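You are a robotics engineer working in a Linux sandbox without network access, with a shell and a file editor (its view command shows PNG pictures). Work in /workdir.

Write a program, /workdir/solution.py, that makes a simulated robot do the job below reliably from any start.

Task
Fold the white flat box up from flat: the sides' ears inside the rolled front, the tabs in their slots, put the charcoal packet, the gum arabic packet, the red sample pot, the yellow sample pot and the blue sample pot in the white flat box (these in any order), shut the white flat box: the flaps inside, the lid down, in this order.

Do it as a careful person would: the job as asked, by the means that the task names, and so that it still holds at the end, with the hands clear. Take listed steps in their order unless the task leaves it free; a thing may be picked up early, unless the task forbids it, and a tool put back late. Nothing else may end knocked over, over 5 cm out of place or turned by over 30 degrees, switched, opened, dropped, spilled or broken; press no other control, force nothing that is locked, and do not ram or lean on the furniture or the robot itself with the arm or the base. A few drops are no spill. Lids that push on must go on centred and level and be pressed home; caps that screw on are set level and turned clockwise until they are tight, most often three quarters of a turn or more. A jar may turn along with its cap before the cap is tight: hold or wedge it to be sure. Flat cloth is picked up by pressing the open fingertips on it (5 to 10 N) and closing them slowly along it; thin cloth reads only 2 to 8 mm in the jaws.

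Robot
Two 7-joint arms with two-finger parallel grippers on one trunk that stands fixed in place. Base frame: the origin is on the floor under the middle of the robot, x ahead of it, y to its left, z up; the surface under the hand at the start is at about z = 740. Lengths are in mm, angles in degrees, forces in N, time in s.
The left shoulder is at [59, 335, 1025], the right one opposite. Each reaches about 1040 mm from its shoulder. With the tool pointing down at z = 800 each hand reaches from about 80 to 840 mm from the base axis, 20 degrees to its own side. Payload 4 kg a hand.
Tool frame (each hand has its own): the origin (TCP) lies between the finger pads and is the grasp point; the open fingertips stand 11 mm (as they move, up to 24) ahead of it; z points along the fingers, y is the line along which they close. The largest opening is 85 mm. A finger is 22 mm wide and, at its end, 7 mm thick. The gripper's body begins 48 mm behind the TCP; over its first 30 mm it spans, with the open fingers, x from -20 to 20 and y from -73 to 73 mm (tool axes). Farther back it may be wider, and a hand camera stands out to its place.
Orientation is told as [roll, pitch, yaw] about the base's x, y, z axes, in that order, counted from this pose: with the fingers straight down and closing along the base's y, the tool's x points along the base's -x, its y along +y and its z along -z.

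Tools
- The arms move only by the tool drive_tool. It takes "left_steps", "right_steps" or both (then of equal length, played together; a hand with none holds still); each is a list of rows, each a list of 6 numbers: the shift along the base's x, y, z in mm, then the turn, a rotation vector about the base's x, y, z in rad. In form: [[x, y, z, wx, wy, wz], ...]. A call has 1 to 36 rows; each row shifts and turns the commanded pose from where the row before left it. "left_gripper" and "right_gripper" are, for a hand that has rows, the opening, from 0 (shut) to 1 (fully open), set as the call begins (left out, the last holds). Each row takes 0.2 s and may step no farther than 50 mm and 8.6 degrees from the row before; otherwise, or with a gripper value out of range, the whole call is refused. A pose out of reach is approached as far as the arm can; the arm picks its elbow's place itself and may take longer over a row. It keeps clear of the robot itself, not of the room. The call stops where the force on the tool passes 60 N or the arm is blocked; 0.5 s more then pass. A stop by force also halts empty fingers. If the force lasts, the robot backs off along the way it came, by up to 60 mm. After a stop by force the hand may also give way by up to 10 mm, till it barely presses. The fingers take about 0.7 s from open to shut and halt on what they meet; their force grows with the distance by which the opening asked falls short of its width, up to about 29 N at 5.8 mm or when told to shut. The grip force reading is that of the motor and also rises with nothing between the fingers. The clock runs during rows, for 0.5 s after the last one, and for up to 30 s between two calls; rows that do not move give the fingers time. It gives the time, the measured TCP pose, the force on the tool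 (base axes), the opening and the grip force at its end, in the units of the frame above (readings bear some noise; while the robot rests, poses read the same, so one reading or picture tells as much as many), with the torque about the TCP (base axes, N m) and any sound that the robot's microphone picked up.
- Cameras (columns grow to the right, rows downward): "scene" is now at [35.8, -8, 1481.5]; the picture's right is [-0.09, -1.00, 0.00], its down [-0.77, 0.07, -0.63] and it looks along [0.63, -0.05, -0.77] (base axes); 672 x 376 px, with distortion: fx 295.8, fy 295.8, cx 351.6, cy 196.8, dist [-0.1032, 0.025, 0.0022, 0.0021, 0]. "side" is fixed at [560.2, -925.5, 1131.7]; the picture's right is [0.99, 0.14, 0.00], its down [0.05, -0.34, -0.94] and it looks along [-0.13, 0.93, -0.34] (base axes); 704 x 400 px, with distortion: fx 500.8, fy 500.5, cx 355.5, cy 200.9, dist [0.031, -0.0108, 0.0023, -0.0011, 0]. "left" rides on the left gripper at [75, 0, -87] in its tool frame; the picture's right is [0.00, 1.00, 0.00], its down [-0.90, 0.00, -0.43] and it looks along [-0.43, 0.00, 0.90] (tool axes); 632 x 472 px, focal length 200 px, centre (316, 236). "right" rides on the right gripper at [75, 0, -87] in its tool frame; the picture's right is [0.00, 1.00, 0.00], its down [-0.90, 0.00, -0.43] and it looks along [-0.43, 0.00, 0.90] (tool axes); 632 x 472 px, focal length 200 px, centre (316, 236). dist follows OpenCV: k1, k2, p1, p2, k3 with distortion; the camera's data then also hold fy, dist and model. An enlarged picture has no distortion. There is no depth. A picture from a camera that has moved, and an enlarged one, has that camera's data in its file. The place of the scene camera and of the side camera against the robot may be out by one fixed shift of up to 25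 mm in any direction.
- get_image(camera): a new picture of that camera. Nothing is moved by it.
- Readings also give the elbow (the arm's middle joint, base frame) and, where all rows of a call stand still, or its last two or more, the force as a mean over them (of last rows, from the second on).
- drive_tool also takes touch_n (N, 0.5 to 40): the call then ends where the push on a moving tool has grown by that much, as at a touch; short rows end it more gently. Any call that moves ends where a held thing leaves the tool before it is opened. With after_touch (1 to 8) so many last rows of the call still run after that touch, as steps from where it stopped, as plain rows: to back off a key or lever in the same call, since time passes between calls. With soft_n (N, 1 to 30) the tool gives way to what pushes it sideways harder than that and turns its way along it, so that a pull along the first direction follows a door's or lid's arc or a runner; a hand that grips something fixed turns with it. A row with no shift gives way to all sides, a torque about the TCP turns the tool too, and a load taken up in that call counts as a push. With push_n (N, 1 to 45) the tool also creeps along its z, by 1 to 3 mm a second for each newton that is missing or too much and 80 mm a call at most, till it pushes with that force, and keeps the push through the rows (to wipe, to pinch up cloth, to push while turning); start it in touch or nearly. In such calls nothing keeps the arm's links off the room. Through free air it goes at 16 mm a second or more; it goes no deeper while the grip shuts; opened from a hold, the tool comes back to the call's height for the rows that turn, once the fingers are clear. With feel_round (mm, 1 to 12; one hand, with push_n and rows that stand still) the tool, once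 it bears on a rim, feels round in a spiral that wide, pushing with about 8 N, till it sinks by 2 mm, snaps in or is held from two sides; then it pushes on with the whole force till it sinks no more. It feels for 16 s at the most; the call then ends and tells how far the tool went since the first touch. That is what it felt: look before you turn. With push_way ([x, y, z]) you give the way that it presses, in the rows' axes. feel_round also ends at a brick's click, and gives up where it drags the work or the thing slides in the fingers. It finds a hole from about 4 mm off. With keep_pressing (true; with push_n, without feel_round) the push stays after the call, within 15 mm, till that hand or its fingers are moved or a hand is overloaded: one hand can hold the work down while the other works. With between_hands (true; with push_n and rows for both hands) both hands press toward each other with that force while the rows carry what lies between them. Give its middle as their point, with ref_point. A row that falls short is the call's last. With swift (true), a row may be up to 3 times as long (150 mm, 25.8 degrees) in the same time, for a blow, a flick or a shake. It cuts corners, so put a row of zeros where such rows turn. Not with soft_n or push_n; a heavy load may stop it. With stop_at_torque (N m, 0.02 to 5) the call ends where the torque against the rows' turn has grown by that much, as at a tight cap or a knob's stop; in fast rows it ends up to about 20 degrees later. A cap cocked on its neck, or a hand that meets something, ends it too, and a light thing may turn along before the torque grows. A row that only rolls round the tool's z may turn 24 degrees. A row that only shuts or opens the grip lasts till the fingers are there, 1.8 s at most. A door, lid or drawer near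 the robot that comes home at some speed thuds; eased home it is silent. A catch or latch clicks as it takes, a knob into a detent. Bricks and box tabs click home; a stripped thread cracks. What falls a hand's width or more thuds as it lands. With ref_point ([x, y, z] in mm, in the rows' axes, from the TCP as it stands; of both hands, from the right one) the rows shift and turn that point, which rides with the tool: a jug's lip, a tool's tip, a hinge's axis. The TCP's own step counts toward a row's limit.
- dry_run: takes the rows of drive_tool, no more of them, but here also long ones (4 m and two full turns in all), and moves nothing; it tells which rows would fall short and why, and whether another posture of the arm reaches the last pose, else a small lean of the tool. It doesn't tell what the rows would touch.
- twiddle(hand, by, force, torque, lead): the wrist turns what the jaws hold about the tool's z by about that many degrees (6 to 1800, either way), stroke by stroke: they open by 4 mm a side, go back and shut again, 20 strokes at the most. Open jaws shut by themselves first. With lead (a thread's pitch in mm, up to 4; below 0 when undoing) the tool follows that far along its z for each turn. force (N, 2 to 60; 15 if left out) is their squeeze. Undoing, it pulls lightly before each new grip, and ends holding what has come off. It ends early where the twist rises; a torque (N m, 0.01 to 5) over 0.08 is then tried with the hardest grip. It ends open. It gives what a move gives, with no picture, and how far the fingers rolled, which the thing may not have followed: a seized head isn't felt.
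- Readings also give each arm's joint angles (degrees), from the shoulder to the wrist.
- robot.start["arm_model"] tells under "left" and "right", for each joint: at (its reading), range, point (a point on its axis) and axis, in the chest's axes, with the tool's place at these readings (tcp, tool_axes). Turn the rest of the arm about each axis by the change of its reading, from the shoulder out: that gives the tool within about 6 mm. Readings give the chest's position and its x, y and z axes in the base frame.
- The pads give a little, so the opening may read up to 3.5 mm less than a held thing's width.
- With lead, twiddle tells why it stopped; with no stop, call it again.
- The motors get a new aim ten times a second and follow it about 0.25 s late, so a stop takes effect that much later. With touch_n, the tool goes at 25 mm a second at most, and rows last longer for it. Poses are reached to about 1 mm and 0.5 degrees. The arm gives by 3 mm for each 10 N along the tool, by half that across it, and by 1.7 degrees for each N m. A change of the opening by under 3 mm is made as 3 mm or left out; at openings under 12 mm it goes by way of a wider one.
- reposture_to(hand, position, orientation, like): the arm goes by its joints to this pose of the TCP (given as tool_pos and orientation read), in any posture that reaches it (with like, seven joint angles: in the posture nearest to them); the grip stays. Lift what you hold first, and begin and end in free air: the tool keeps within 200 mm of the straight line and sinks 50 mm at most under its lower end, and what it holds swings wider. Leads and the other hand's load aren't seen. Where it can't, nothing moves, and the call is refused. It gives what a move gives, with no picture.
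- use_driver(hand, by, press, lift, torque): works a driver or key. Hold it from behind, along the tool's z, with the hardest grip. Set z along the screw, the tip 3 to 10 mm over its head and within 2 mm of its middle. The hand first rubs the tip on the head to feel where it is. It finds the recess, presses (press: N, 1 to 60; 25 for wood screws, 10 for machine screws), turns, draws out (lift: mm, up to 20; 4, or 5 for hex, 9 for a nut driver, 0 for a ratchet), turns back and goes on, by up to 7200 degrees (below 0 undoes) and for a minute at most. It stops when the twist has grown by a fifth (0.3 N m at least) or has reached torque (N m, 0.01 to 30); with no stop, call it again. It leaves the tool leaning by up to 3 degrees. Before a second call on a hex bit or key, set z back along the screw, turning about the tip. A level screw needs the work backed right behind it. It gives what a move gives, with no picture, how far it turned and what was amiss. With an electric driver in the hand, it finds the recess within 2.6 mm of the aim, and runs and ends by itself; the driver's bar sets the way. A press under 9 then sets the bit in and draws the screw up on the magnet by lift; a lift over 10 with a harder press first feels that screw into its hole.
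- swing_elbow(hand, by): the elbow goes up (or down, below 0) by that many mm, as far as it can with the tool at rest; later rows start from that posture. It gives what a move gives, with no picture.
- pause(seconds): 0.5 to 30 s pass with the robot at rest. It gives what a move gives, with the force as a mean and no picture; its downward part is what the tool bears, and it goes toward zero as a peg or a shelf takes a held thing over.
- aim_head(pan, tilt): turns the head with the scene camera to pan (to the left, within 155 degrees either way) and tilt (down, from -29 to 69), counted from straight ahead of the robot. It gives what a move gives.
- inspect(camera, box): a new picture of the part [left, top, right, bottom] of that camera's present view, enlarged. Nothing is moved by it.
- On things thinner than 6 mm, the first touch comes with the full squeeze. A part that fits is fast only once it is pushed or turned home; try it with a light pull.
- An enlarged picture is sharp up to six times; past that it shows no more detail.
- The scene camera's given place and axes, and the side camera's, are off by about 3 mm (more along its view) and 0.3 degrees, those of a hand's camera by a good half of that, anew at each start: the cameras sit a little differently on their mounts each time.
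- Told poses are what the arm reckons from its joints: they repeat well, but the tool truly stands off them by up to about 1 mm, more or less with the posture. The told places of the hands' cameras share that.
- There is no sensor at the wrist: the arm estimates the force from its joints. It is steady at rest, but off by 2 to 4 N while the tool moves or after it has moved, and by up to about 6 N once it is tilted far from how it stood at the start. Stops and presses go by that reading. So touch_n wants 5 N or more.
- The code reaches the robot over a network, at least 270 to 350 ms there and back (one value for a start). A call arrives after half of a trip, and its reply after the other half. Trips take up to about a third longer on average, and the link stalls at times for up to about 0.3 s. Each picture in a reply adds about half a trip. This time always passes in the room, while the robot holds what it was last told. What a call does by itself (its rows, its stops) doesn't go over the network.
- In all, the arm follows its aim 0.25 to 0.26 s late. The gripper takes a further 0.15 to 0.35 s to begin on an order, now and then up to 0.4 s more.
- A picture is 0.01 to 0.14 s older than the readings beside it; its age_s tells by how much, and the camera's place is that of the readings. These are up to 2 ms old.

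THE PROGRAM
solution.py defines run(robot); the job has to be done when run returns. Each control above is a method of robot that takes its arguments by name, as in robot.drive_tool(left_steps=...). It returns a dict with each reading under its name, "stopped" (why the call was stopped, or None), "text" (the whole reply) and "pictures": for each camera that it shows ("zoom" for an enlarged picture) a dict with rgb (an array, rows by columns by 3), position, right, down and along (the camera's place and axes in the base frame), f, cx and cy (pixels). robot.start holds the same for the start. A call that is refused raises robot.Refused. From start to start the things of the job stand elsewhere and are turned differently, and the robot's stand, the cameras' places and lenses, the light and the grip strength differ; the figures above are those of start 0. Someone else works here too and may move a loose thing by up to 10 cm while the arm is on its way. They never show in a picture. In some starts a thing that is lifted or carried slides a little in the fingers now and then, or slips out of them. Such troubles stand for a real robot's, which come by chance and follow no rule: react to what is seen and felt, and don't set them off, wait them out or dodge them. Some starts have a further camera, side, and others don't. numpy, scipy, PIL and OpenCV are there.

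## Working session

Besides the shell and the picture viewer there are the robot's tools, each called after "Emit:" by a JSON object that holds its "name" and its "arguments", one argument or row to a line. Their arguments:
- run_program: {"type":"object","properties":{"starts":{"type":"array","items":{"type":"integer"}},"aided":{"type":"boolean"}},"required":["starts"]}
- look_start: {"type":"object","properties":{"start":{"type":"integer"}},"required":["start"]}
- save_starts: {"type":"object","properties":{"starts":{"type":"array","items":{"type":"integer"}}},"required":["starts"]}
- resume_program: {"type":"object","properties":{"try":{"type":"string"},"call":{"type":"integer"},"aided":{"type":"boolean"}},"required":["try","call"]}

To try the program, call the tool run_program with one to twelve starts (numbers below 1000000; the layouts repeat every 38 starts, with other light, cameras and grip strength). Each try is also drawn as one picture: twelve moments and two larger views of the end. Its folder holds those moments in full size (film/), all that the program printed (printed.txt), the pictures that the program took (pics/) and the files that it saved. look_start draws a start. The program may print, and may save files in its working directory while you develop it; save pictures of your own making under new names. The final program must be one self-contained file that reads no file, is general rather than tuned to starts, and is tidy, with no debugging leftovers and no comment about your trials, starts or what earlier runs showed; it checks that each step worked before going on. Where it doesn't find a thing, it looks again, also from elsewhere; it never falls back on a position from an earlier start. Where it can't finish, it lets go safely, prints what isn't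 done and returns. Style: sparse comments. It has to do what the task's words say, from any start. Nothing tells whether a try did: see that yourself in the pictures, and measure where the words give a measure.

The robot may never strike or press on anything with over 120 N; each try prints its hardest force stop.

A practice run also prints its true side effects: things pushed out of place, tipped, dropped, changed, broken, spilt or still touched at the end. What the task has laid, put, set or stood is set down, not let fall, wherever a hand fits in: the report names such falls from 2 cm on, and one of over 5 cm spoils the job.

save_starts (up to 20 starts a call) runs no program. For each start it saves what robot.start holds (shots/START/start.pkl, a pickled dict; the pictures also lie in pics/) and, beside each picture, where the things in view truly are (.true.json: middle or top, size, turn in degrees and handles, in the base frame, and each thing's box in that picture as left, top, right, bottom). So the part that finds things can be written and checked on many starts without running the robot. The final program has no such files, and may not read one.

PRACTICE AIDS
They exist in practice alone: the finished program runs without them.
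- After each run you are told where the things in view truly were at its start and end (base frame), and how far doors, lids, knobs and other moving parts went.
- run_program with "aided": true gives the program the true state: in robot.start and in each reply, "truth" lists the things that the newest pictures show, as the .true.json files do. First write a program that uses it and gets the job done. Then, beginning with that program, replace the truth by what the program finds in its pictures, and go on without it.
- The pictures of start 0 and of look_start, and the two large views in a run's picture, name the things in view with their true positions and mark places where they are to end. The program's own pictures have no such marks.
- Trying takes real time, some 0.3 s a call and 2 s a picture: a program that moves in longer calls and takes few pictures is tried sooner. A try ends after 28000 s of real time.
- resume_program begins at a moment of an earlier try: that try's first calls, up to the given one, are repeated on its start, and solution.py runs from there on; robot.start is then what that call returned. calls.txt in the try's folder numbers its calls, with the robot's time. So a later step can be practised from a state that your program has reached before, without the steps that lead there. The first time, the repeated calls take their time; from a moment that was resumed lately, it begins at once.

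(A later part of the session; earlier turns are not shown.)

```bash
cd /workdir; cat src/f_job.py
```

```text
HOLDING = {'left': rx(-30) @ rz(180), 'right': rx(30) @ rz(-90)}
SIDES = {'near': -1, 'far': 1}
LATCHED = {'front': 90, 'top': 82, 'inner': 98, 'near side': 89, 'far side': 89,
           'near front ear': 90, 'far front ear': 90}


def loaded(hand, pose, force):
    """The pose to ask for so that the yielding arm presses down at this one with that force."""
    place, axes = pose
    outward = (place - SHOULDER[hand]) * (1, 1, 0)
    return place - force * (0.5 * UP + 0.2 * outward / np.linalg.norm(outward)), axes


def outer_finger(attitude, out):
    """Which finger (+1 or -1 along the tool's y) stands farther along a direction."""
    return np.sign((attitude @ DOWNWARD)[:, 1] @ out)


def on_lid(back, lid, along, off=0.0):
    """Y and z of a point on the lid, or off it toward its inner side, at these crease angles."""
    def way(angle):
        return vec(-cosd(angle), sind(angle))
    return vec(-76.5, CARD / 2) + 51 * way(back) + along * way(back + lid) + off * way(back + lid + 90)


class Job:

    def __init__(self, robot):
        self.arms = Arms(robot)
        self.sight = Sight(self.arms)
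        self.box = None
        self.boards = []
        self.goods = {}
        self.holder = None
        self.carrier = None

    def insist(self, what, attempt, *arguments):
        """Makes up to three attempts at a step, each of which checks its own result."""
        for _ in range(3):
            try:
                if attempt(*arguments):
                    return
            except (Blocked, Slipped) as trouble:
                print(f'{what}: {trouble}')
                self.let_go()
        raise Failed(f'could not {what}')

    def let_go(self):
        """Sets down what is carried, eases the grips and lifts both hands."""
        arms = self.arms
        for hand in HANDS:
            if hand == self.holder:
                continue
            arms.sync(hand)
            if hand == self.carrier:
                self.carrier = None
                arms.go(hand, arms.raised(hand, -150), touch_n=6)
            arms.grip(hand, max(arms.width(hand) + 8, 20))
            arms.go(hand, arms.raised(hand, max(TABLE + 140 - arms.aim[hand][0][2], 10)), step=20)
            arms.sync(hand)
        self.release()

    # Looking

    def stand_back(self, hand):
        side = 1 if hand == 'left' else -1
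        self.arms.go(hand, self.arms.raised(hand, max(TABLE + 230 - self.arms.aim[hand][0][2], 1)), step=45)
        self.arms.repose(hand, (vec(560, side * 260, TABLE + 290), self.arms.aim[hand][1]))

    def look(self, *hands, crease=None, lowest=0):
        """Finds the box anew and, if one is named, the angle of a crease; gives the views."""
        for attempt in range(3):
            views = self.sight.views_of(self.box, HANDS if attempt else hands)
            box, share = self.sight.locate(views, self.box)
            if crease:
                angle = self.sight.angle(views, box, crease, np.arange(lowest, 111, 4.0))
                if angle != box.angles.get(crease, 0.0):
                    box, share = self.sight.locate(views, box.bent({crease: angle}))
            if share > 0.38:
                self.box = box
                return views
            for hand in HANDS:
                if attempt and hand != self.holder:
                    self.stand_back(hand)
        raise Failed('the box is not where it can be seen')

    def has_moved(self):
        before = self.box
        self.look()
        return np.abs((self.box.place - before.place) * (1, 1, 2)).max() > 9

    def crease(self, name, expected, *hands, lowest=0):
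        """Looks at a crease that has just been worked; gives its angle."""
        self.box = self.box.bent({name: expected})
        self.look(*hands, crease=name, lowest=lowest)
        return self.box.angles.get(name, 0.0)

    def survey(self):
        arms, sight = self.arms, self.sight
        arms.call('aim_head', pan=0, tilt=54)
        looks = []
        for yaw, x, z in ((0, 570, 300), (180, 590, 280)):
            for hand, side in zip(HANDS, (1, -1)):
                arms.repose(hand, (vec(x, side * 180, TABLE + z), rz(yaw) @ DOWNWARD))
            arms.both(arms.aim['left'], arms.aim['right'], grips=(0, 0), wait=3)
            wide = sight.view('scene')
            wide.spread(Map((600, 0), (380, 600)))
            box = wide.match(Box(600, 0, 0), range(-60, 61, 4))
            looks.append((sight.views_of(box, HANDS), box))
        self.box = sight.calibrate(looks)
        sight.find_table(sight.view('scene'), self.box)
        self.find_goods(GOODS)
        for hand in HANDS:
            places = np.array([self.goods[name].place for name, good in GOODS.items() if good.hand == hand])
            along = np.linalg.svd(places[:, :2] - places[:, :2].mean(0))[2][0]
            self.boards.append((Frame(*places[:, :2].mean(0), np.degrees(np.arctan2(*along[::-1]))), BOARD_SIZE[hand]))

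    def find_goods(self, names):
        """Finds these things anywhere on the table, from the head and, where need be, from the hands."""
        missing = set(names)
        for attempt in range(3):
            for hand, side in zip(HANDS, (1, -1)):
                sought = [name for name in missing if GOODS[name].hand == hand]
                if not sought:
                    continue
                middle = vec(np.mean(self.sight.table), self.box.origin[1] + (310 if side > 0 else -390), TABLE)
                if attempt:
                    self.stand_back(hand)
                if attempt == 2:
                    self.arms.repose(hand, (middle + (-20, 0, 260), rz(180) @ DOWNWARD))
                view = self.sight.view(hand if attempt == 2 else 'scene', middle, (260, 280))
                for name in sought:
                    found = view.label(GOODS[name], middle, 330, BOARD)
                    if found:
                        self.goods[name] = Frame(*found[0][:2], found[1])
                        missing.remove(name)
        if missing:
            raise Failed('not found: ' + ', '.join(sorted(missing)))

    # Holding and shifting the box

    def hold(self, hand, x, y, preload=(0, 0)):
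        """Pins the card to the table with a closed, leaning hand, drawn against the push that is to come."""
        arms, attitude = self.arms, HOLDING[hand]
        z = 3 + 10 * abs(attitude[2, 0])
        self.release()
        for _ in range(3):
            arms.go(hand, self.box.pose(x, y, 85, attitude), 0, step=45)
            if self.has_moved():
                continue
            arms.go(hand, self.box.pose(x, y, z + 4, attitude))
            arms.sync(hand)
            arms.go(hand, loaded(hand, self.box.pose(x, y, z + 3, attitude), 36), step=6)
            self.holder = hand
            for shift in {(0, 0): 0, tuple(preload): 0}:
                place, axes = arms.aim[hand]
                arms.go(hand, (place + self.box.axes @ vec(*shift, 0), axes), wait=2,
                        push_n=36, push_way=[0, 0, -1], keep_pressing=True)
            if not self.has_moved():
                return
            self.release()
        raise Failed('the box does not stay in its place')

    def release(self):
        if self.holder:
            hand, self.holder = self.holder, None
            place, axes = self.arms.aim[hand]
            self.arms.go(hand, [(place + UP * 25, axes), (place + UP * 85, axes),
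                                (place + UP * 40 - axes[:, 2] * 110, axes)])
            self.arms.sync(hand)

    def pinch(self, x, y, attitude, thickness):
        """Takes a standing wall in the left hand."""
        arms = self.arms
        arms.go('left', self.box.pose(x, y, 85, attitude, 40), 40, step=45)
        self.look()
        arms.go('left', [self.box.pose(x, y, z, attitude, 40) for z in (70, 22)])
        arms.go('left', self.box.pose(x, y, 22, attitude, thickness), 0, wait=2)
        return abs(arms.width('left') - thickness) < 2.5

    def unpinch(self):
        self.arms.grip('left', 34)
        self.arms.go('left', self.arms.raised('left', 70))

    def make_room(self, steps):
        """Slides the box, by a standing wall, to where the hands can do the next steps."""
        grasp = (-89, 20, rz(270), CARD) if steps[0] == 'front' else (0, 73, rz(180), 9.7)
        room = Room(self.sight.table, self.boards + [(self.goods[name], GOODS[name].size[:2]) for name in self.goods])
        if room.better_place(self.box, steps) is None:
            return True
        self.release()
        self.arms.go('right', (self.box.point(0, -220, 150), self.arms.aim['right'][1]), step=45)
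        if not self.pinch(*grasp):
            self.unpinch()
            return False
        place = room.better_place(self.box, steps)
        if place is not None:
            way = [Frame(*between).pose(*grasp[:2], 22, *grasp[2:]) for between in np.linspace(self.box.place, place, 5)]
            self.arms.go('left', way[1:], step=14, swing=3, wait=1)
            self.box = Box(*place, self.box.angles)
        self.unpinch()
        return not self.has_moved()

    # Folding

    def pry(self, hand, at, out, length, force):
        """Lifts a flat panel by pushing on its edge; gives how far the edge lies from where it was seen."""
        arms = self.arms
        inward = -self.box.axes @ out
        for more in (0, 2, 4):
            pushing = dict(push_way=inward.tolist(), push_n=force + more)
            arms.go(hand, at(length + 9, 8))
            arms.sync(hand)
            arms.go(hand, at(length + 6, -1.5), step=5)
            arms.go(hand, at(length - 7, -1.5), step=4.5, wait=2, **pushing)
            place, axes = arms.aim[hand]
            arms.go(hand, [(place + inward * (length - np.sqrt(length ** 2 - z ** 2)) + UP * (z + 2), axes)
                           for z in np.arange(0, 0.66 * length, 2.2)], **pushing)
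            bearing = -arms.force(hand) @ inward
            arms.go(hand, at(length + 10, arms.aim[hand][0][2] - at(length, 0)[0][2]), step=12)
            arms.sync(hand)
            if bearing > 4.5:
                return (at(length, 0)[0] - place) @ inward
        return 0.0

    def fold(self, hand, name, along, length, yaw, to, radius, press=0, width=60, force=14):
        """Swings a panel over with the outer finger; with press, flat down, so that it stays upright afterwards."""
        arms = self.arms
        out = vec(*PANELS[name][2], 0)
        crease = vec(*PANELS[name][1], 0) + along * np.abs(out[[1, 0, 2]])
        attitude = lean(out, 5.5) @ rz(yaw)

        def at(r, z):
            return self.box.pose(*crease + out * r + UP * z, attitude, width, outer_finger(attitude, out))

        def arc(angle):
            return at(radius * cosd(angle) - 1.6 * sind(angle), 1.4 + radius * sind(angle) + 1.1 * cosd(angle))

        arms.go(hand, at(length + 10, 85), width, step=45)
        if self.box.angles.get(name, 0) < 15:
            crease += out * self.pry(hand, at, out, length, force)
        way = [at(length + 8, 2), at(length - 5, 2)]
        way += [at(length * cosd(a) - 7, length * sind(a) - 5) for a in (15, 25, 35, 45)]
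        way += [at(length * cosd(60) - 5, length * sind(60) - 10), at(length * cosd(75) - 3, radius)]
        way += [arc(a) for a in np.linspace(90, to, int((to - 90) / 15) + 2)]
        if press:
            way += [loaded(hand, arc(a), f) for a, f in ((145, 15), (155, 20), (161, press))]
        arms.go(hand, way, step=10, wait=2)
        way = [arc(a) for a in np.arange(to + (15 if press else -20), 85, -25)]
        arms.go(hand, way + [at(6 if press else 24, radius + 8), at(8 if press else 30, length + 35)], step=20)

    def raise_side(self, side):
        sx = SIDES[side]
        self.arms.repose('left', self.box.pose(sx * 110, 130, 120, rz(270)))
        self.hold('right', 0, -48, (5 * sx, 0))
        self.fold('left', side + ' side', 28, 51.3, 270, 132, 38, press=27)
        self.box = self.box.bent({side + ' front ear': -35, side + ' back ear': -35})
        if self.crease(side + ' side', 82, 'left') > 72:
            return True
        self.box = self.box.bent({side + ' front ear': 0, side + ' back ear': 0})
        return False

    def tuck_ear(self, hand, side, end):
        """Sweeps an ear in with one finger and squeezes it against its side, so that it stays square."""
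        arms, sx, sy = self.arms, SIDES[side], 1 if end == 'front' else -1
        attitude = rz(-90 * sy)
        finger = -outer_finger(attitude, vec(sx, 0, 0))

        def at(x, y, z=22, width=34):
            return self.box.pose(sx * x, sy * y, z, attitude, width, finger)

        def arc(angle, z=22):
            normal = vec(cosd(angle), sind(angle))
            x, y = vec(97, 73.2) + 36 * vec(-sind(angle), cosd(angle)) + (np.abs(normal) @ (8, 11) + 1.4) * normal
            return at(x, y, z)

        arms.go(hand, arc(-70, 85), 34, step=45)
        arms.go(hand, arc(-70))
        arms.go(hand, [arc(a) for a in range(-50, 71, 20)] + [at(68, 40)], step=16)
        arms.go(hand, at(71, 40, width=20), 20, wait=2)
        arms.go(hand, [at(70, 60, width=20), at(69, 100, width=20), at(69, 100, 85, 20)], step=20)
        return self.crease(f'{side} {end} ear', 86, hand, lowest=-60) > 64

    def tuck_front_ear(self, side):
        if not self.holder:
            self.hold('right', 0, -48)
        return self.tuck_ear('left', side, 'front')

    def tuck_back_ear(self, side):
        if abs(self.arms.width('left') - 9.7) > 2.5 and not self.pinch(0, 73, rz(180), 9.7):
            self.unpinch()
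            return False
        self.look()
        return self.tuck_ear('right', side, 'back')

    def crease_top(self):
        """Bends the front's outer part up beforehand, so that it leads into the box when the front is raised."""
        arms, out = self.arms, vec(0, 1, 0)
        self.release()
        arms.repose('left', self.box.pose(70, 220, 110, rz(180)))
        if self.box.angles.get('top', 0) < 25:
            self.hold('right', -12, 100, (0, 3))
            self.fold('left', 'top', 70, 55.4, 180, 90, 38, width=48, force=10)
            self.box = self.box.bent({'top': 35})
        arms.go('left', self.box.pose(20, 210, 90, lean(out, 20) @ rz(180)), 0)
        self.hold('right', 0, -36)

        def at(y, z, slant):
            return self.box.pose(0, y, z, lean(out, slant) @ rz(180))

        def arc(angle, slant, gap=8):
            return at(128.5 + 40 * cosd(angle) + gap * sind(angle), 2.5 + 40 * sind(angle) - 1.4 * cosd(angle), slant)

        arms.go('left', [at(205, 50, 20), at(195, 18, 20)], 0)
        arms.go('left', [at(165, 22, 20), arc(80, 20), arc(100, 20), arc(120, 16), arc(134, 12)], step=14, wait=1)
        arms.go('left', [arc(110, 10, 11), arc(75, 10, 15), at(165, 80, 10)], step=20)
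        return self.crease('top', 64, 'left') > 52

    def roll_front(self):
        """Raises the front and squeezes its inner wall down over the ears till the tabs click into their slots."""
        arms, out, length = self.arms, vec(0, 1, 0), 52.5
        again = self.box.angles.get('front', 0) >= 14
        if not self.holder:
            self.hold('right', 0, -36)

        def at(y, z, slant, width=85, finger=-1):
            return self.box.pose(0, y, z, lean(out, slant) @ rz(180), width, finger)

        def arc(angle, r, slant, width=85):
            return at(76.5 + r * cosd(angle) - sind(angle), 1.4 + r * sind(angle) - 1.4 * cosd(angle), slant, width)

        if again:
            arms.go('left', [at(170, 130, 8), at(165, 60, 20)], 85)
        else:
            arms.go('left', at(138, 75, 4, 54, 0), 54, wait=1)
            arms.go('left', at(131.5, 30, 4, 54, 0))
            arms.go('left', at(131.5, 27, 4, 0, 0), 0, wait=3)
            if arms.width('left') < 1.5:
                arms.go('left', at(138, 90, 4, 0, 0))
                return False
            arms.go('left', [at(79 + length * cosd(a) + 27 * sind(slant), length * sind(a) + 27 * cosd(slant), slant, 0, 0)
                             for a in (10, 20, 30, 42, 52, 63) for slant in [4 - 0.47 * a]], step=8)
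            arms.go('left', [arms.aim['left']] * 2 + [at(118, 68, 4, 85, 0), at(112, 58, 25, 85, 0)], 85, step=10)
        self.box = self.box.bent({'front': 30})
        arms.go('left', [at(134, 26, 44), at(122, 18, 45), arc(33, 45, 45), arc(46, 44, 45), arc(60, 43, 47),
                         arc(76, 41, 52), arc(88, 38, 52)], step=10)
        self.box = self.box.bent({'front': 50})
        for angle, r, slant, width in ((88, 38, 48, 42), (88, 38, 25, 38), (88, 34, 8, 31), (89, 28, 0, 31),
                                       (90, 16, 0, 31), (90, 4, 0, 31)):
            arms.go('left', arc(angle, r, slant, width), width, step=6, swing=4, wait=1)
        clicks = arms.clicks
        # Drawing up while squeezing takes the tabs' load off the floor as they slide to their slots.
        for z in (9, 13, 16, 17, 18, 20, 20):
            arms.go('left', at(78, z, 0, np.clip(arms.width('left') - 4, 10, 24)), 0, wait=2)
            squeezed = arms.width('left') < 11
            if squeezed:
                break
        arms.go('left', at(78, 10, 0, arms.width('left')))
        if squeezed and again:
            self.press_roll()
        arms.grip('left', 34, wait=3)
        arms.go('left', at(73, 110, 0, 34, 0))
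        latched = squeezed and (again or arms.clicks > clicks)
        self.box = self.box.bent(LATCHED if latched else {'top': 55, 'inner': 45})
        return self.crease('front', 90 if latched else 52, 'left') > 80 and latched

    def press_roll(self):
        """Presses the pinched roll down beside the left hand, which then eases its grip so that the tabs can sink."""
        arms, attitude = self.arms, ry(-25) @ rx(25) @ rz(-90)
        self.release()
        arms.go('right', [self.box.pose(-70, y, z, attitude) for y, z in ((0, 110), (78, 85), (78, 66))])
        arms.sync('right')
        arms.go('right', loaded('right', self.box.pose(-70, 78, 61, attitude), 32), step=5, wait=1)
        arms.grip('left', 13, wait=4)
        arms.go('right', [self.box.pose(-70, 75, 95, attitude), self.box.pose(-60, -40, 130, HOLDING['right'])])
        arms.sync('right')

    def bend_lid_part(self, name, to, least):
        """Folds a wing or the flap of the lid up; one that is pressed flat stays upright."""
        out = PANELS[name][2]
        along, length, yaw = (25, 42.4, 180) if name == 'flap' else (-222, 43.5, 90)
        press = 16 if to > 120 else 0
        self.arms.go('left', self.box.pose(0, -60, 120, HOLDING['left']), 0, step=45)
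        self.arms.repose('right', self.box.pose(100 * out[0], -250 + 70 * out[1], 120, rz(yaw)))
        self.hold('left', 0, -175, (5 * out[0], 5 * out[1]))
        self.fold('right', name, along, length, yaw, to, 32, press)
        self.release()
        return self.crease(name, 92 if press else 50, 'right') > least

    def fold_box(self):
        arms, steps = self.arms, list(NEEDS)
        arms.repose('right', self.box.pose(0, -110, 130, HOLDING['right']))
        self.insist('raise the near side', self.raise_side, 'near')
        self.insist('shift the box', self.make_room, steps[:1])
        self.insist('raise the far side', self.raise_side, 'far')
        for side in ('far', 'near'):
            self.insist(f'turn the {side} front ear in', self.tuck_front_ear, side)
        self.insist('bend the top of the front', self.crease_top)
        self.insist('roll the front and click its tabs home', self.roll_front)
        self.release()
        self.insist('shift the box', self.make_room, steps[1:])
        arms.repose('right', self.box.pose(40, -200, 130, rz(90)))
        for side in ('far', 'near'):
            self.insist(f'turn the {side} back ear in', self.tuck_back_ear, side)
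        self.unpinch()
        for name, to, least in (('far wing', 132, 82), ('near wing', 98, 36), ('flap', 132, 78)):
            self.insist('shift the box', self.make_room, steps[steps.index(name):])
            self.insist(f"fold the lid's {name} up", self.bend_lid_part, name, to, least)
        self.insist('shift the box', self.make_room, steps[-1:])

    # Packing

    def grasp_attitude(self, name):
        """Across a packet; on a pot, where the fingers keep farthest from its neighbours. Leaning where far out."""
        good, thing = GOODS[name], self.goods[name]
        outward = (thing.origin - SHOULDER[good.hand]) * (1, 1, 0)
        distance = np.linalg.norm(outward)
        slant = np.degrees(np.arcsin(np.clip((distance - 685) / WRIST, 0, 0.45)))
        if good.hand == 'right':
            return (thing.place[2] - 70) % 180 + 70, slant
        bearing = 180 + np.degrees(np.arctan2(outward[1], outward[0]))
        others = [(other, GOODS[key].size[:2]) for key, other in self.goods.items() if key != name]
        room = Room(self.sight.table, others + [(self.box, (184, 158))])

        def merit(yaw):
            fingers = thing.origin[:2] + np.outer((-40, 40), (-sind(yaw), cosd(yaw)))
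            return min(room.clearance(fingers).min(), 22) - abs(yaw - bearing) * (0.02 + 0.05 * slant)

        return max(bearing + np.arange(-80, 81, 10), key=merit), slant

    def sight_good(self, name):
        """Measures a thing under the hand with two cameras; gives the height of its foot, or None if it has gone."""
        good, thing = GOODS[name], self.goods[name]
        close = self.sight.view(good.hand)
        found = close.label(good, thing.origin, 80, BOARD)
        if not found:
            return None
        far = self.sight.view('scene', thing.origin, (110, 110))
        second = far.label(good, thing.origin, 80, BOARD)

        def at_foot(view, point, foot):
            return view.eye + (point - view.eye) * (TABLE + foot + good.size[2] - view.eye[2]) / (point[2] - view.eye[2])

        if second:
            foot = min((0.0, BOARD), key=lambda z: np.linalg.norm(at_foot(close, found[0], z) - at_foot(far, second[0], z)))
        else:
            foot = BOARD if Room(self.sight.table, self.boards).clearance(found[0][:2]) < 0 else 0.0
        self.goods[name] = Frame(*at_foot(close, found[0], foot)[:2], found[1])
        return foot

    def pick(self, name):
        """Lifts a thing; gives the hand's attitude to it, or None if it was not got."""
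        arms, good = self.arms, GOODS[name]
        hand, width = good.hand, good.size[1]
        for _ in range(4):
            before = self.goods[name]
            yaw, slant = self.grasp_attitude(name)
            attitude = lean((SHOULDER[hand] - before.origin) * (1, 1, 0) / np.linalg.norm((SHOULDER[hand] - before.origin)[:2]),
                            slant) @ rz(yaw)
            arms.go(hand, Frame(*before.place[:2], 0).pose(0, 0, 100, attitude, width), width + 22, step=45, wait=1)
            foot = self.sight_good(name)
            if foot is None:
                self.find_goods([name])
            elif np.linalg.norm(self.goods[name].origin - before.origin) < 15:
                break
        else:
            raise Failed(f'the {name} is not seen from close by')
        attitude = attitude @ rz(self.grasp_attitude(name)[0] - yaw)
        thing = Frame(*self.goods[name].place[:2], 0)
        arms.sync(hand)
        arms.go(hand, [thing.pose(0, 0, z, attitude, width) for z in (60, foot + good.pinch)], step=20)
        arms.grip(hand, 0, wait=3)
        if abs(arms.width(hand) - width) > 3.5:
            arms.grip(hand, width + 22)
            arms.go(hand, arms.raised(hand, 90))
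            return None
        self.carrier = hand
        return ry(-np.degrees(np.arcsin(attitude[2, 0])))

    def pack(self, name):
        arms, good = self.arms, GOODS[name]
        hand, width, (x, y, yaw) = good.hand, good.size[1], good.slot
        self.look()
        pitch = self.pick(name)
        if pitch is None:
            return False
        if hand == 'right' and yaw + self.box.place[2] < 70:
            yaw += 180

        def over(z):
            return self.box.pose(x, y, z + good.pinch, rz(yaw) @ pitch, width)

        try:
            arms.go(hand, arms.raised(hand, 68), step=20, carrying=True)
            arms.go(hand, over(76), step=35, wait=1, carrying=True)
            arms.sync(hand)
            arms.go(hand, over(16), step=15, carrying=True)
            arms.go(hand, over(2), step=5, wait=1, touch_n=8, carrying=True)
        except Slipped:
            self.carrier = None
            raise
        self.carrier = None
        arms.grip(hand, width + 5)
        arms.go(hand, over(95), step=20)
        self.goods[name] = Frame(*self.box.point(x, y)[:2], self.box.place[2] + yaw)
        found = self.sight.view(hand).label(good, self.goods[name].origin, 80, CARD)
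        return bool(found) and np.linalg.norm(found[0][:2] - self.goods[name].origin[:2]) < 12

    def pack_all(self):
        arms = self.arms
        arms.repose('left', self.box.pose(0, 280, 150, rz(180)))
        self.find_goods(GOODS)
        for hand in reversed(HANDS):
            for name, good in GOODS.items():
                if good.hand == hand:
                    self.insist(f'put the {name} in the box', self.pack, name)
            arms.repose(hand, self.box.pose(20, 180 if hand == 'left' else -280, 150, rz(270 if hand == 'left' else 180)))

    # Shutting

    def lift_lid(self):
        """Raises the lid's end by its flap, so that a finger can get under it."""
        arms = self.arms

        def by_flap(back, lid, slant):
            y, z = on_lid(back, lid, 143.1) + 17 * vec(sind(slant), cosd(slant))
            return self.box.pose(20, y, z, rx(-slant) @ rz(180))

        arms.go('right', [self.box.pose(20, -270, z, rz(180), 40) for z in (80, 20)], 40)
        arms.go('right', by_flap(0, 0, 0), 0, wait=2)
        arms.go('right', [by_flap(8, 4, 5), by_flap(20, 8, 12), by_flap(34, 11, 22), by_flap(47, 13, 32)], step=14)
        place, axes = arms.aim['right']
        arms.go('right', [(place, axes)] * 3 + [(place - axes[:, 2] * 30 + UP * 10, axes)], 85)
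        self.box = self.box.bent({'flap': 77})

    def shut_lid(self):
        """The left hand pins the front and funnels the flap in; the right one swings the lid and tucks the near wing."""
        arms, funnel = self.arms, rx(-15) @ rz(270)
        self.look()
        box = self.box
        arms.go('left', [box.pose(0, 75, z, funnel) for z in (80, 58)], 0)
        arms.go('left', loaded('left', box.pose(0, 75, 54.6, funnel), 26), step=5, wait=1)
        self.lift_lid()

        def push(back, lid, slant, along=120):
            y, z = on_lid(back, lid, along, -1.4 - 11 * abs(cosd(back + lid + slant - 90)))
            return box.pose(0, y, z, rx(slant) @ rz(-90))

        def span(lid, tilt, x, along=105):
            attitude = rx(40) @ ry(-tilt) @ rz(-90)
            y, z = on_lid(90, lid, along, -1.4 - 11 * abs(cosd(lid + 40)))
            return box.pose(x, y, z, attitude, 85, outer_finger(attitude, vec(1, 0, 0)))

        under = rx(50) @ rz(-90)
        arms.go('right', [box.pose(0, -330, 200, rx(20) @ rz(-130)), box.pose(0, -300, 50, under)], 0)
        arms.go('right', [box.pose(0, -290, 15, under), box.pose(0, -255, 15, under), push(25, 0, 50, 130),
                          push(42, 3, 50, 130), push(60, 6, 45, 125), push(78, 12, 40), push(88, 22, 40, 110),
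                          push(90, 33, 40, 105)], step=16)
        arms.go('right', [span(33, 0, 0), span(33, 0, -10), span(33, 0, -48), span(33, 19, -48)], 85, step=10)
        arms.go('right', span(33, 19, 1), step=6)
        arms.go('right', [span(44, 19, 1), span(56, 19, 1)], step=5)
        arms.go('right', [span(56, 19, -15), span(56, -8, -15), span(56, -8, 42), span(56, 0, 42)], step=10)
        arms.go('right', [span(lid, 0, 42, 95) for lid in (66, 74, 80)], step=6)
        arms.go('left', [box.pose(0, 80, 75, funnel), box.pose(0, 220, 130, funnel)])
        arms.go('right', [span(lid, 0, 42, 95) for lid in (88, 96)], step=5, wait=1)
        arms.go('right', arms.raised('right', 100), step=15)
        arms.go('right', box.pose(0, -220, 200, rx(20) @ rz(-90)))
        self.box = self.box.bent({'back': 90, 'flap': 91, 'near wing': 89, 'far wing': 90})
        return self.crease('lid', 90, 'right') > 84

    def shut_box(self):
        if not self.shut_lid():
            raise Failed('the lid does not stay down')


def run(robot):
    job = Job(robot)
    stages = [('find the things', job.survey), ('fold the box', job.fold_box),
              ('pack the box', job.pack_all), ('shut the box', job.shut_box)]
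    for k, (_, stage) in enumerate(stages):
        try:
            stage()
        except Failed as trouble:
            print(f'Stopped: {trouble}. Not done:', ', '.join(name for name, _ in stages[k:]))
            try:
                job.let_go()
            except Failed as further:
                print(f'The hands could not be cleared: {further}')
            return
    print('The box is folded, packed and shut.')
```

```bash
cd /workdir; ls runs/054_start3 runs/054_start3/film runs/048_start30; cat runs/054_start3/dev.txt | tail -40; ls dev
```

```text
runs/048_start30:
calls.txt
dev.txt
film
film.png
log.pkl
pics
printed.txt
solution.py

runs/054_start3:
calls.txt
dev.txt
film
film.png
log.pkl
pics
printed.txt
solution.py

runs/054_start3/film:
00_203s.png
01_217s.png
02_217s.png
03_229s.png
04_242s.png
05_242s.png
06_255s.png
07_255s.png
08_270s.png
09_280s.png
10_280s.png
11_281s.png
     #121 l e(-0 1 0) F(-1 0 -2) w84.8 front=52 top=29 inner=71 Ns=82 Nfe=85 Nbe=-33 Fs=83 Ffe=86
     #122 l e(-1 1 1) F(-3 -2 -1) w85.3 front=87 top=29 inner=71 Ns=82 Nfe=89 Nbe=-33 Fs=82 Ffe=89
     #123 l e(-1 1 1) F(-3 -2 -1) w42.4 front=88 top=28 inner=70 Ns=82 Nfe=89 Nbe=-33 Fs=82 Ffe=89
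     #124 l e(-1 1 0) F(-1 0 -2) w38.9 front=87 top=29 inner=71 Ns=82 Nfe=89 Nbe=-33 Fs=82 Ffe=89
     #125 l e(-0 0 4) F(-2 0 5) w31.6 front=91 top=30 inner=88 Ns=83 Nfe=93 Nbe=-33 Fs=83 Ffe=93
     #126 l e(-0 1 9) F(-5 4 13) w32.4 front=91 top=30 inner=96 Ns=83 Nfe=92 Nbe=-33 Fs=83 Ffe=92
     #127 l e(1 2 9) F(-2 5 13) w32.4 front=91 top=35 inner=104 Ns=85 Nfe=92 Nbe=-33 Fs=85 Ffe=92
     #128 l e(1 3 8) F(-2 9 12) w32.1 front=90 top=41 inner=108 Ns=86 Nfe=91 Nbe=-33 Fs=86 Ffe=91
     #129 l e(-2 6 0) F(-2 8 2) w9.7 front=91 top=56 inner=123 Ns=87 Nfe=90 Nbe=-33 Fs=87 Ffe=90
     #130 l e(1 0 -1) F(5 -2 -4) w9.2 front=90 top=58 inner=121 Ns=88 Nfe=90 Nbe=-33 Fs=88 Ffe=90
     #131 r e(-7 -4 -28) F(-1 4 1) w0.0 front=90 top=59 inner=121 Ns=88 Nfe=90 Nbe=-33 Fs=88 Ffe=90
     #132 r e(-0 0 1) F(-0 3 0) w0.0 front=90 top=59 inner=120 Ns=88 Nfe=90 Nbe=-33 Fs=88 Ffe=90
     #133 r e(2 4 15) F(-1 3 21) w0.0 front=90 top=59 inner=120 Ns=88 Nfe=90 Nbe=-33 Fs=88 Ffe=90
     #134 l e(-0 0 -1) F(1 -4 -1) w13.2 front=90 top=69 inner=107 Ns=88 Nfe=90 Nbe=-33 Fs=88 Ffe=90
     #135 r e(-3 -4 -15) F(-0 2 0) w0.0 front=90 top=64 inner=110 Ns=88 Nfe=90 Nbe=-33 Fs=88 Ffe=90
     #136 l e(0 1 -1) F(2 -2 -0) w34.8 front=88 top=50 inner=98 Ns=88 Nfe=89 Nbe=-33 Fs=88 Ffe=89
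     #137 l e(-0 1 0) F(-0 -0 -1) w33.5 front=52 top=36 inner=71 Ns=82 Nfe=85 Nbe=-33 Fs=83 Ffe=86
   look 140 (584.6 81.8 26.1) err (0.6 -0.2 0.1) share 0.29 0.2s
   look 140 (584.5 81.8 26.2) err (0.5 -0.2 0.2) share 0.73 0.1s
   front 49 (true 52)
False
dict_keys(['stopped', 'text', 'clock', 'left_tool_pos', 'left_orientation', 'left_contact_force', 'left_moment', 'left_grip_width', 'left_finger_force', 'left_joint angles', 'left_elbow', 'right_tool_pos', 'right_orientation', 'right_contact_force', 'right_moment', 'right_grip_width', 'right_finger_force', 'right_joint angles', 'right_elbow', "left joints allow a turn about the tool's z of", 'chest position', 'chest axes', 'head pan, tilt', 'truth', 'pictures'])
e1.py
e10.py
e11.py
e12.py
e13.py
e14.py
e15.py
e16.py
e17.py
e18.py
e19.py
e2.py
e20.py
e21.py
e22.py
e23.py
e3.py
e4.py
e5.py
e6.py
e7.py
e8.py
e9.py
ex.sh
lay.py
lib.py
mk.sh
mock.py
mock2.py
mont.py
tables.pkl
u.py
```

View /workdir/start0/pics/000_scene.png

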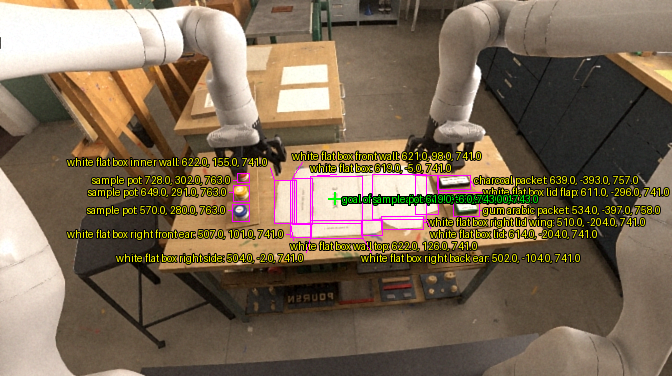

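View /workdir/runs/054_start3/film.png

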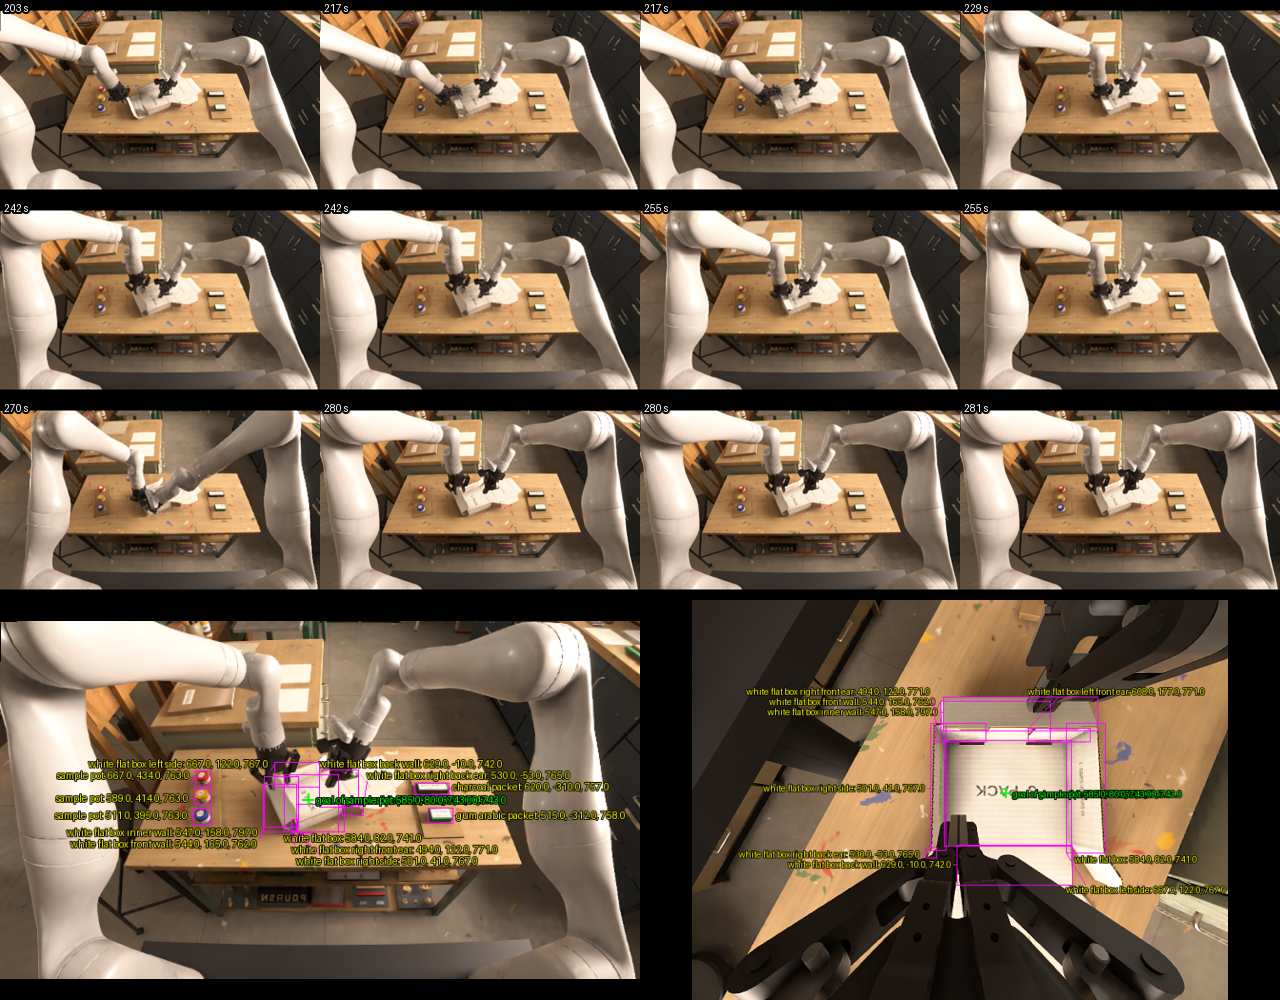

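```bash
cd /workdir; sed -n 1,200p runs/048_start3/dev.txt | cut -c1-170 | sed -n 55,150p
```

```text
     #66 l e(-0 -0 -1) F(0 -0 -1) w33.5 Ns=82 Nfe=152 Nbe=-34 Fs=83 Fbe=-35
     #67 l e(-0 -0 -1) F(-1 -1 0) w20.0 Ns=89 Nfe=159 Nbe=-34 Fs=83 Fbe=-35
     #68 l e(-0 -0 -0) F(-1 0 -1) w20.0 Ns=82 Nfe=85 Nbe=-33 Fs=82 Fbe=-35
   look 70 (589.8 88.8 25.9) err (-1.2 0.8 -0.1) share 0.86 0.1s
   near front ear 86 (true 85)
[70 t144] bend the top of the front (590 89 26) Ns=82 Nfe=85 Nbe=-33 Fs=82 Ffe=86 Fbe=-35 j7 (-147 100) elb (283 261 1375) (443 -260 1184)
     #71 r e(-1 -2 -25) F(-1 4 -1) w0.0 Ns=82 Nfe=85 Nbe=-33 Ffe=86
     #73 r e(1 -0 -0) F(-0 3 -1) w0.0 Ns=82 Nfe=85 Fs=82 Ffe=86
   look 74 (589.6 87.1 25.7) err (-0.4 1.1 -0.3) share 0.79 0.1s
     #75 r e(-0 1 -1) F(0 0 -0) w0.0 Ns=82 Nfe=84 Fs=82 Ffe=86
     #76 r e(4 5 15) F(1 3 18) w0.0 Ns=84 Nfe=83 Fs=82 Ffe=86
     #77 r e(0 -0 -0) F(-5 -5 35) w0.0 Ns=85 Nfe=83 Fs=82 Ffe=86
     #78 r e(1 -3 0) F(-5 -7 36) w0.0 Ns=84 Nfe=82 Fs=82 Ffe=86
   look 79 (586.1 85.5 26.6) err (0.1 0.5 0.6) share 0.87 0.1s
     #80 l e(-1 1 -0) F(1 -2 -1) w47.5 Ns=84 Nfe=82 Fs=82 Ffe=86
     #81 l e(-0 0 -1) F(2 -2 1) w47.5 Ns=84 Nfe=82 Fs=82 Ffe=86
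     #82 l e(-1 0 2) F(-2 0 4) w48.1 Ns=84 Nfe=82 Fs=82 Ffe=86
     #83 l e(-1 6 1) F(-6 11 4) w49.7 Ns=84 Nfe=82 Fs=82 Ffe=86
     #84 l e(1 -2 1) F(-3 6 4) w49.1 top=18 inner=28 Ns=84 Nfe=82 Fs=82 Ffe=86
     #85 l e(1 -7 -1) F(0 -1 -1) w48.1 top=3 inner=8 Ns=84 Nfe=82 Fs=82 Ffe=86
   pry off -1.0 tries 1
     #86 l e(-1 3 -0) F(-4 4 1) w48.3 top=25 inner=71 Ns=83 Nfe=82 Nbe=-33 Fs=82 Ffe=100
     #87 l e(1 0 0) F(0 -1 -0) w47.5 top=10 inner=34 Ns=83 Nfe=82 Fs=82 Ffe=86
     #88 l e(1 1 -0) F(-0 -2 -2) w0.0 top=10 inner=34 Ns=83 Nfe=82 Fs=82 Ffe=86
     #89 r e(-5 -1 -27) F(0 1 -0) w0.0 top=10 inner=34 Ns=82 Nfe=80 Fs=82 Ffe=86
     #90 r e(0 -1 0) F(-0 3 1) w0.0 top=10 inner=34 Ns=82 Nfe=80 Nbe=-33 Fs=82 Ffe=86 Fbe=-35
   look 91 (584.1 83.2 26.3) err (-0.9 0.2 0.3) share 0.75 0.1s
     #92 r e(1 -1 1) F(0 2 1) w0.0 top=10 inner=34 Ns=82 Nfe=80 Nbe=-33 Fs=82 Ffe=86 Fbe=-35
     #93 r e(5 3 15) F(1 2 20) w0.0 top=10 inner=34 Ns=82 Nfe=80 Nbe=-33 Fs=82 Ffe=86 Fbe=-35
     #94 r e(0 -0 -0) F(-5 -2 36) w0.0 top=10 inner=34 Ns=82 Nfe=80 Nbe=-33 Fs=82 Ffe=86 Fbe=-35
   look 95 (584.0 83.1 26.3) err (-0.0 0.1 0.3) share 0.73 0.0s
     #96 l e(0 0 -1) F(1 -2 -2) w0.0 top=10 inner=34 Ns=82 Nfe=80 Nbe=-33 Fs=82 Fbe=-35
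     #97 l e(0 1 1) F(-2 0 -0) w0.0 front=6 top=23 inner=114 Ns=82 Nfe=80 Nbe=-33 Fs=82 Ffe=86
     #98 l e(-0 1 -0) F(-1 -1 -2) w0.0 top=10 inner=58 Ns=82 Nfe=80 Nbe=-33 Fs=82 Fbe=-35
   look 100 (584.9 83.6 26.1) err (-0.1 0.6 0.1) share 0.66 0.1s
   top 63 (true 10)
[100 t202] roll the front and click its tabs home (585 84 26) top=10 inner=58 Ns=82 Nfe=80 Nbe=-33 Fs=82 Ffe=86 Fbe=-35 j7 (-48 100) elb (293 398 1369) (443 -260 1185)
     #101 l e(0 1 0) F(0 1 -0) w54.0 top=10 inner=58 Ns=82 Nfe=80 Nbe=-33 Fs=82 Ffe=86
     #102 l e(0 0 -0) F(-0 -1 1) w54.0 top=10 inner=58 Ns=82 Nfe=80 Nbe=-33 Fs=82 Ffe=86
     #103 l e(-0 4 -0) F(-1 2 1) w2.7 top=13 inner=73 Ns=82 Nfe=80 Nbe=-33 Fs=82 Ffe=86
     #104 l e(-0 4 -1) F(-2 4 0) w2.7 front=38 top=13 inner=55 Ns=82 Nfe=80 Nbe=-33 Fs=82 Ffe=86
     #105 l e(-1 -0 -0) F(1 -2 -1) w85.3 front=16 top=11 inner=58 Ns=82 Nfe=80 Nbe=-33 Fs=82 Ffe=86
     #106 l e(0 1 -1) F(-2 0 -5) w85.3 front=46 top=5 inner=28 Ns=82 Nfe=80 Nbe=-33 Fs=82 Ffe=86
     #107 l e(-0 3 3) F(-5 1 2) w85.3 front=86 top=-6 inner=-27 Ns=82 Nfe=89 Nbe=-33 Fs=82 Ffe=89
     #108 l e(1 1 5) F(-3 -2 -2) w42.9 front=89 inner=-8 Ns=82 Nfe=89 Nbe=-33 Fs=82 Ffe=89
     #109 l e(-0 2 0) F(-1 0 2) w40.8 front=88 top=-2 inner=-15 Ns=82 Nfe=89 Nbe=-33 Fs=82 Ffe=89
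     #110 l e(-1 1 -1) F(-2 -1 2) w36.5 front=90 top=2 inner=2 Ns=82 Nfe=90 Nbe=-33 Fs=82 Ffe=90
     #111 l e(-1 1 -0) F(-1 2 4) w31.3 front=89 top=2 inner=3 Ns=82 Nfe=90 Nbe=-33 Fs=82 Ffe=90
     #112 l e(-1 0 5) F(-2 2 14) w32.1 front=90 top=3 inner=13 Ns=82 Nfe=90 Nbe=-33 Fs=82 Ffe=90
     #113 l e(-0 0 16) F(-6 4 30) w32.7 front=91 top=3 inner=14 Ns=82 Nfe=92 Nbe=-33 Fs=82 Ffe=92
   stop 114 stopped in row 5 (left hand): the force on the tool passed its limit at 65 N (the readings are from after the 
     #114 l e(1 -2 30) F(-2 1 6) w31.6 front=90 top=2 inner=13 Ns=82 Nfe=90 Nbe=-33 Fs=82 Ffe=90
roll the front and click its tabs home: stopped in row 5 (left hand): the force on the tool passed its limit at 65 N (the readings are from after the stop); the commanded
     #115 l e(-0 1 0) F(-1 -0 -1) w39.7 front=86 top=4 inner=13 Ns=82 Nfe=89 Nbe=-33 Fs=82 Ffe=89
     #116 l e(1 1 -2) F(1 1 1) w39.7 front=50 top=3 inner=6 Ns=82 Nbe=-33 Fs=83 Ffe=86 Fbe=-35
     #117 r e(2 1 -1) F(-0 3 -0) w0.0 front=50 top=3 inner=6 Ns=82 Nfe=85 Nbe=-33 Fs=83 Ffe=86
     #118 r e(0 -0 -1) F(0 2 -1) w0.0 front=50 top=3 inner=6 Ns=82 Nfe=85 Nbe=-33 Fs=83 Ffe=86
   look 119 (587.2 80.4 26.2) err (0.2 0.4 0.2) share 0.66 0.2s
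     #120 r e(0 -1 -0) F(-1 2 0) w0.0 front=50 top=3 inner=6 Ns=82 Nbe=-33 Fs=83 Ffe=86 Fbe=-35
     #121 r e(5 3 15) F(1 2 19) w0.0 front=50 top=3 inner=6 Ns=82 Nbe=-33 Fs=83 Ffe=86 Fbe=-35
     #122 r e(-0 -0 -0) F(-3 -2 35) w0.0 front=50 top=3 inner=6 Ns=82 Nbe=-33 Fs=83 Ffe=86 Fbe=-35
   look 123 (587.0 80.4 26.2) err (0.0 0.4 0.2) share 0.64 0.1s
     #124 l e(-0 -0 0) F(-2 -1 -1) w54.3 front=50 top=3 inner=6 Ns=82 Nfe=85 Nbe=-33 Fs=83 Ffe=86
     #125 l e(-0 -1 -1) F(1 -2 -2) w54.3 front=45 top=3 inner=6 Ns=82 Nfe=85 Nbe=-33 Fs=83 Ffe=86
     #126 l e(1 -3 0) F(4 -6 -0) w2.7 front=26 top=10 inner=50 Ns=82 Nfe=85 Nbe=-33 Fs=83 Ffe=86
     #127 l e(0 -3 -4) F(4 -3 -8) w2.7 front=55 top=8 inner=39 back=3 Ns=85 Nfe=85 Nbe=-33 Fs=85 Ffe=86
     #128 l e(-0 -0 -0) F(-0 -2 -2) w85.3 front=50 top=3 inner=7 Ns=82 Nfe=85 Nbe=-33 Fs=83 Ffe=86
     #129 l e(-1 -0 -0) F(-1 -3 -1) w85.3 front=55 top=6 inner=24 Ns=82 Nfe=85 Nbe=-33 Fs=83 Ffe=86
     #130 l e(-1 1 -0) F(-4 -1 -1) w85.3 front=90 inner=-5 Ns=82 Nfe=90 Nbe=-33 Fs=82 Ffe=90
     #131 l e(-1 1 3) F(-2 -2 6) w43.2 front=91 top=-1 inner=-12 Ns=82 Nfe=98 Nbe=-33 Fs=82 Ffe=98
     #132 l e(-4 8 0) F(-3 0 -2) w38.9 front=87 inner=-6 Ns=82 Nfe=89 Nbe=-33 Fs=82 Ffe=89
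     #133 l e(-1 1 -0) F(-3 2 -2) w37.5 front=91 top=1 Ns=82 Nfe=92 Nbe=-34 Fs=82 Ffe=92
     #134 l e(-0 1 1) F(-3 3 2) w31.6 front=91 top=1 Ns=82 Nfe=97 Nbe=-34 Fs=82 Ffe=98
     #135 l e(-0 1 6) F(-5 5 11) w32.1 front=92 top=2 inner=10 Ns=82 Nfe=100 Nbe=-34 Fs=82 Ffe=100
     #136 l e(-0 1 17) F(-8 6 29) w32.7 front=92 top=2 inner=11 Ns=82 Nfe=105 Nbe=-34 Fs=82 Ffe=105
   stop 137 stopped in row 5 (left hand): the force on the tool passed its limit at 69 N (the readings are from after the 
     #137 l e(2 -1 29) F(-2 -2 5) w45.1 front=86 top=4 inner=16 Ns=82 Nfe=89 Nbe=-34 Fs=82 Ffe=89
roll the front and click its tabs home: stopped in row 5 (left hand): the force on the tool passed its limit at 69 N (the readings are from after the stop); the commanded
     #138 l e(-0 1 2) F(-1 -0 -3) w53.7 front=82 top=4 inner=13 Ns=82 Nfe=88 Nbe=-34 Fs=82 Ffe=88
     #139 l e(0 -0 -1) F(-0 -1 -1) w53.7 front=52 top=3 inner=8 Ns=82 Nfe=85 Nbe=-34 Fs=82 Fbe=-34
     #140 r e(2 2 -2) F(-1 3 1) w0.0 front=52 top=3 inner=8 Ns=82 Nfe=85 Nbe=-34 Fs=82 Ffe=86
     #141 r e(-0 0 -1) F(2 2 0) w0.0 front=52 top=3 inner=8 Ns=82 Nfe=85 Nbe=-34 Fs=82 Ffe=86
   look 142 (588.9 81.0 26.4) err (-0.1 -0.0 0.4) share 0.64 0.1s
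     #143 r e(-1 1 -1) F(1 2 1) w0.0 front=52 top=3 inner=8 Ns=82 Nbe=-34 Fs=82 Ffe=86 Fbe=-34
     #144 r e(4 3 15) F(2 4 18) w0.0 front=52 top=3 inner=8 Ns=82 Nbe=-34 Fs=82 Ffe=86 Fbe=-34
     #145 r e(-0 0 -0) F(-4 -1 36) w0.0 front=52 top=3 inner=8 Ns=82 Nfe=85 Nbe=-34 Fs=82 Fbe=-34
   look 146 (588.7 80.8 26.4) err (-0.3 -0.2 0.4) share 0.64 0.1s
     #147 l e(0 0 -1) F(-1 -3 2) w53.7 front=52 top=3 inner=8 Ns=82 Nfe=85 Nbe=-34 Fs=82 Ffe=86
     #148 l e(1 0 -1) F(-1 -1 0) w53.7 front=44 top=3 inner=8 Ns=82 Nfe=85 Nbe=-34 Fs=82 Ffe=86
     #149 l e(2 -3 0) F(2 -4 -1) w2.7 front=26 top=10 inner=49 Ns=82 Nfe=85 Nbe=-34 Fs=82 Ffe=86
     #150 l e(1 -2 -4) F(6 -4 -10) w2.7 front=54 top=8 inner=40 back=3 Ns=85 Nfe=85 Nbe=-34 Fs=85 Ffe=86
     #151 l e(0 0 -0) F(1 -1 -1) w85.3 front=51 top=3 inner=8 Ns=82 Nfe=85 Nbe=-34 Fs=83 Ffe=86
     #152 l e(-0 0 -1) F(-0 -2 -1) w85.3 front=56 top=6 inner=23 Ns=82 Nfe=85 Nbe=-34 Fs=83 Ffe=86
     #153 l e(-0 2 1) F(-3 -1 3) w85.3 front=88 top=-4 inner=-26 Ns=82 Nfe=89 Nbe=-34 Fs=82 Ffe=89
     #154 l e(1 2 2) F(-2 -2 4) w41.3 front=90 top=-1 inner=-15 Ns=82 Nfe=90 Nbe=-34 Fs=82 Ffe=90
     #155 l e(-0 2 -1) F(-2 1 -1) w38.3 front=89 top=2 inner=5 Ns=82 Nfe=89 Nbe=-34 Fs=82 Ffe=89
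```

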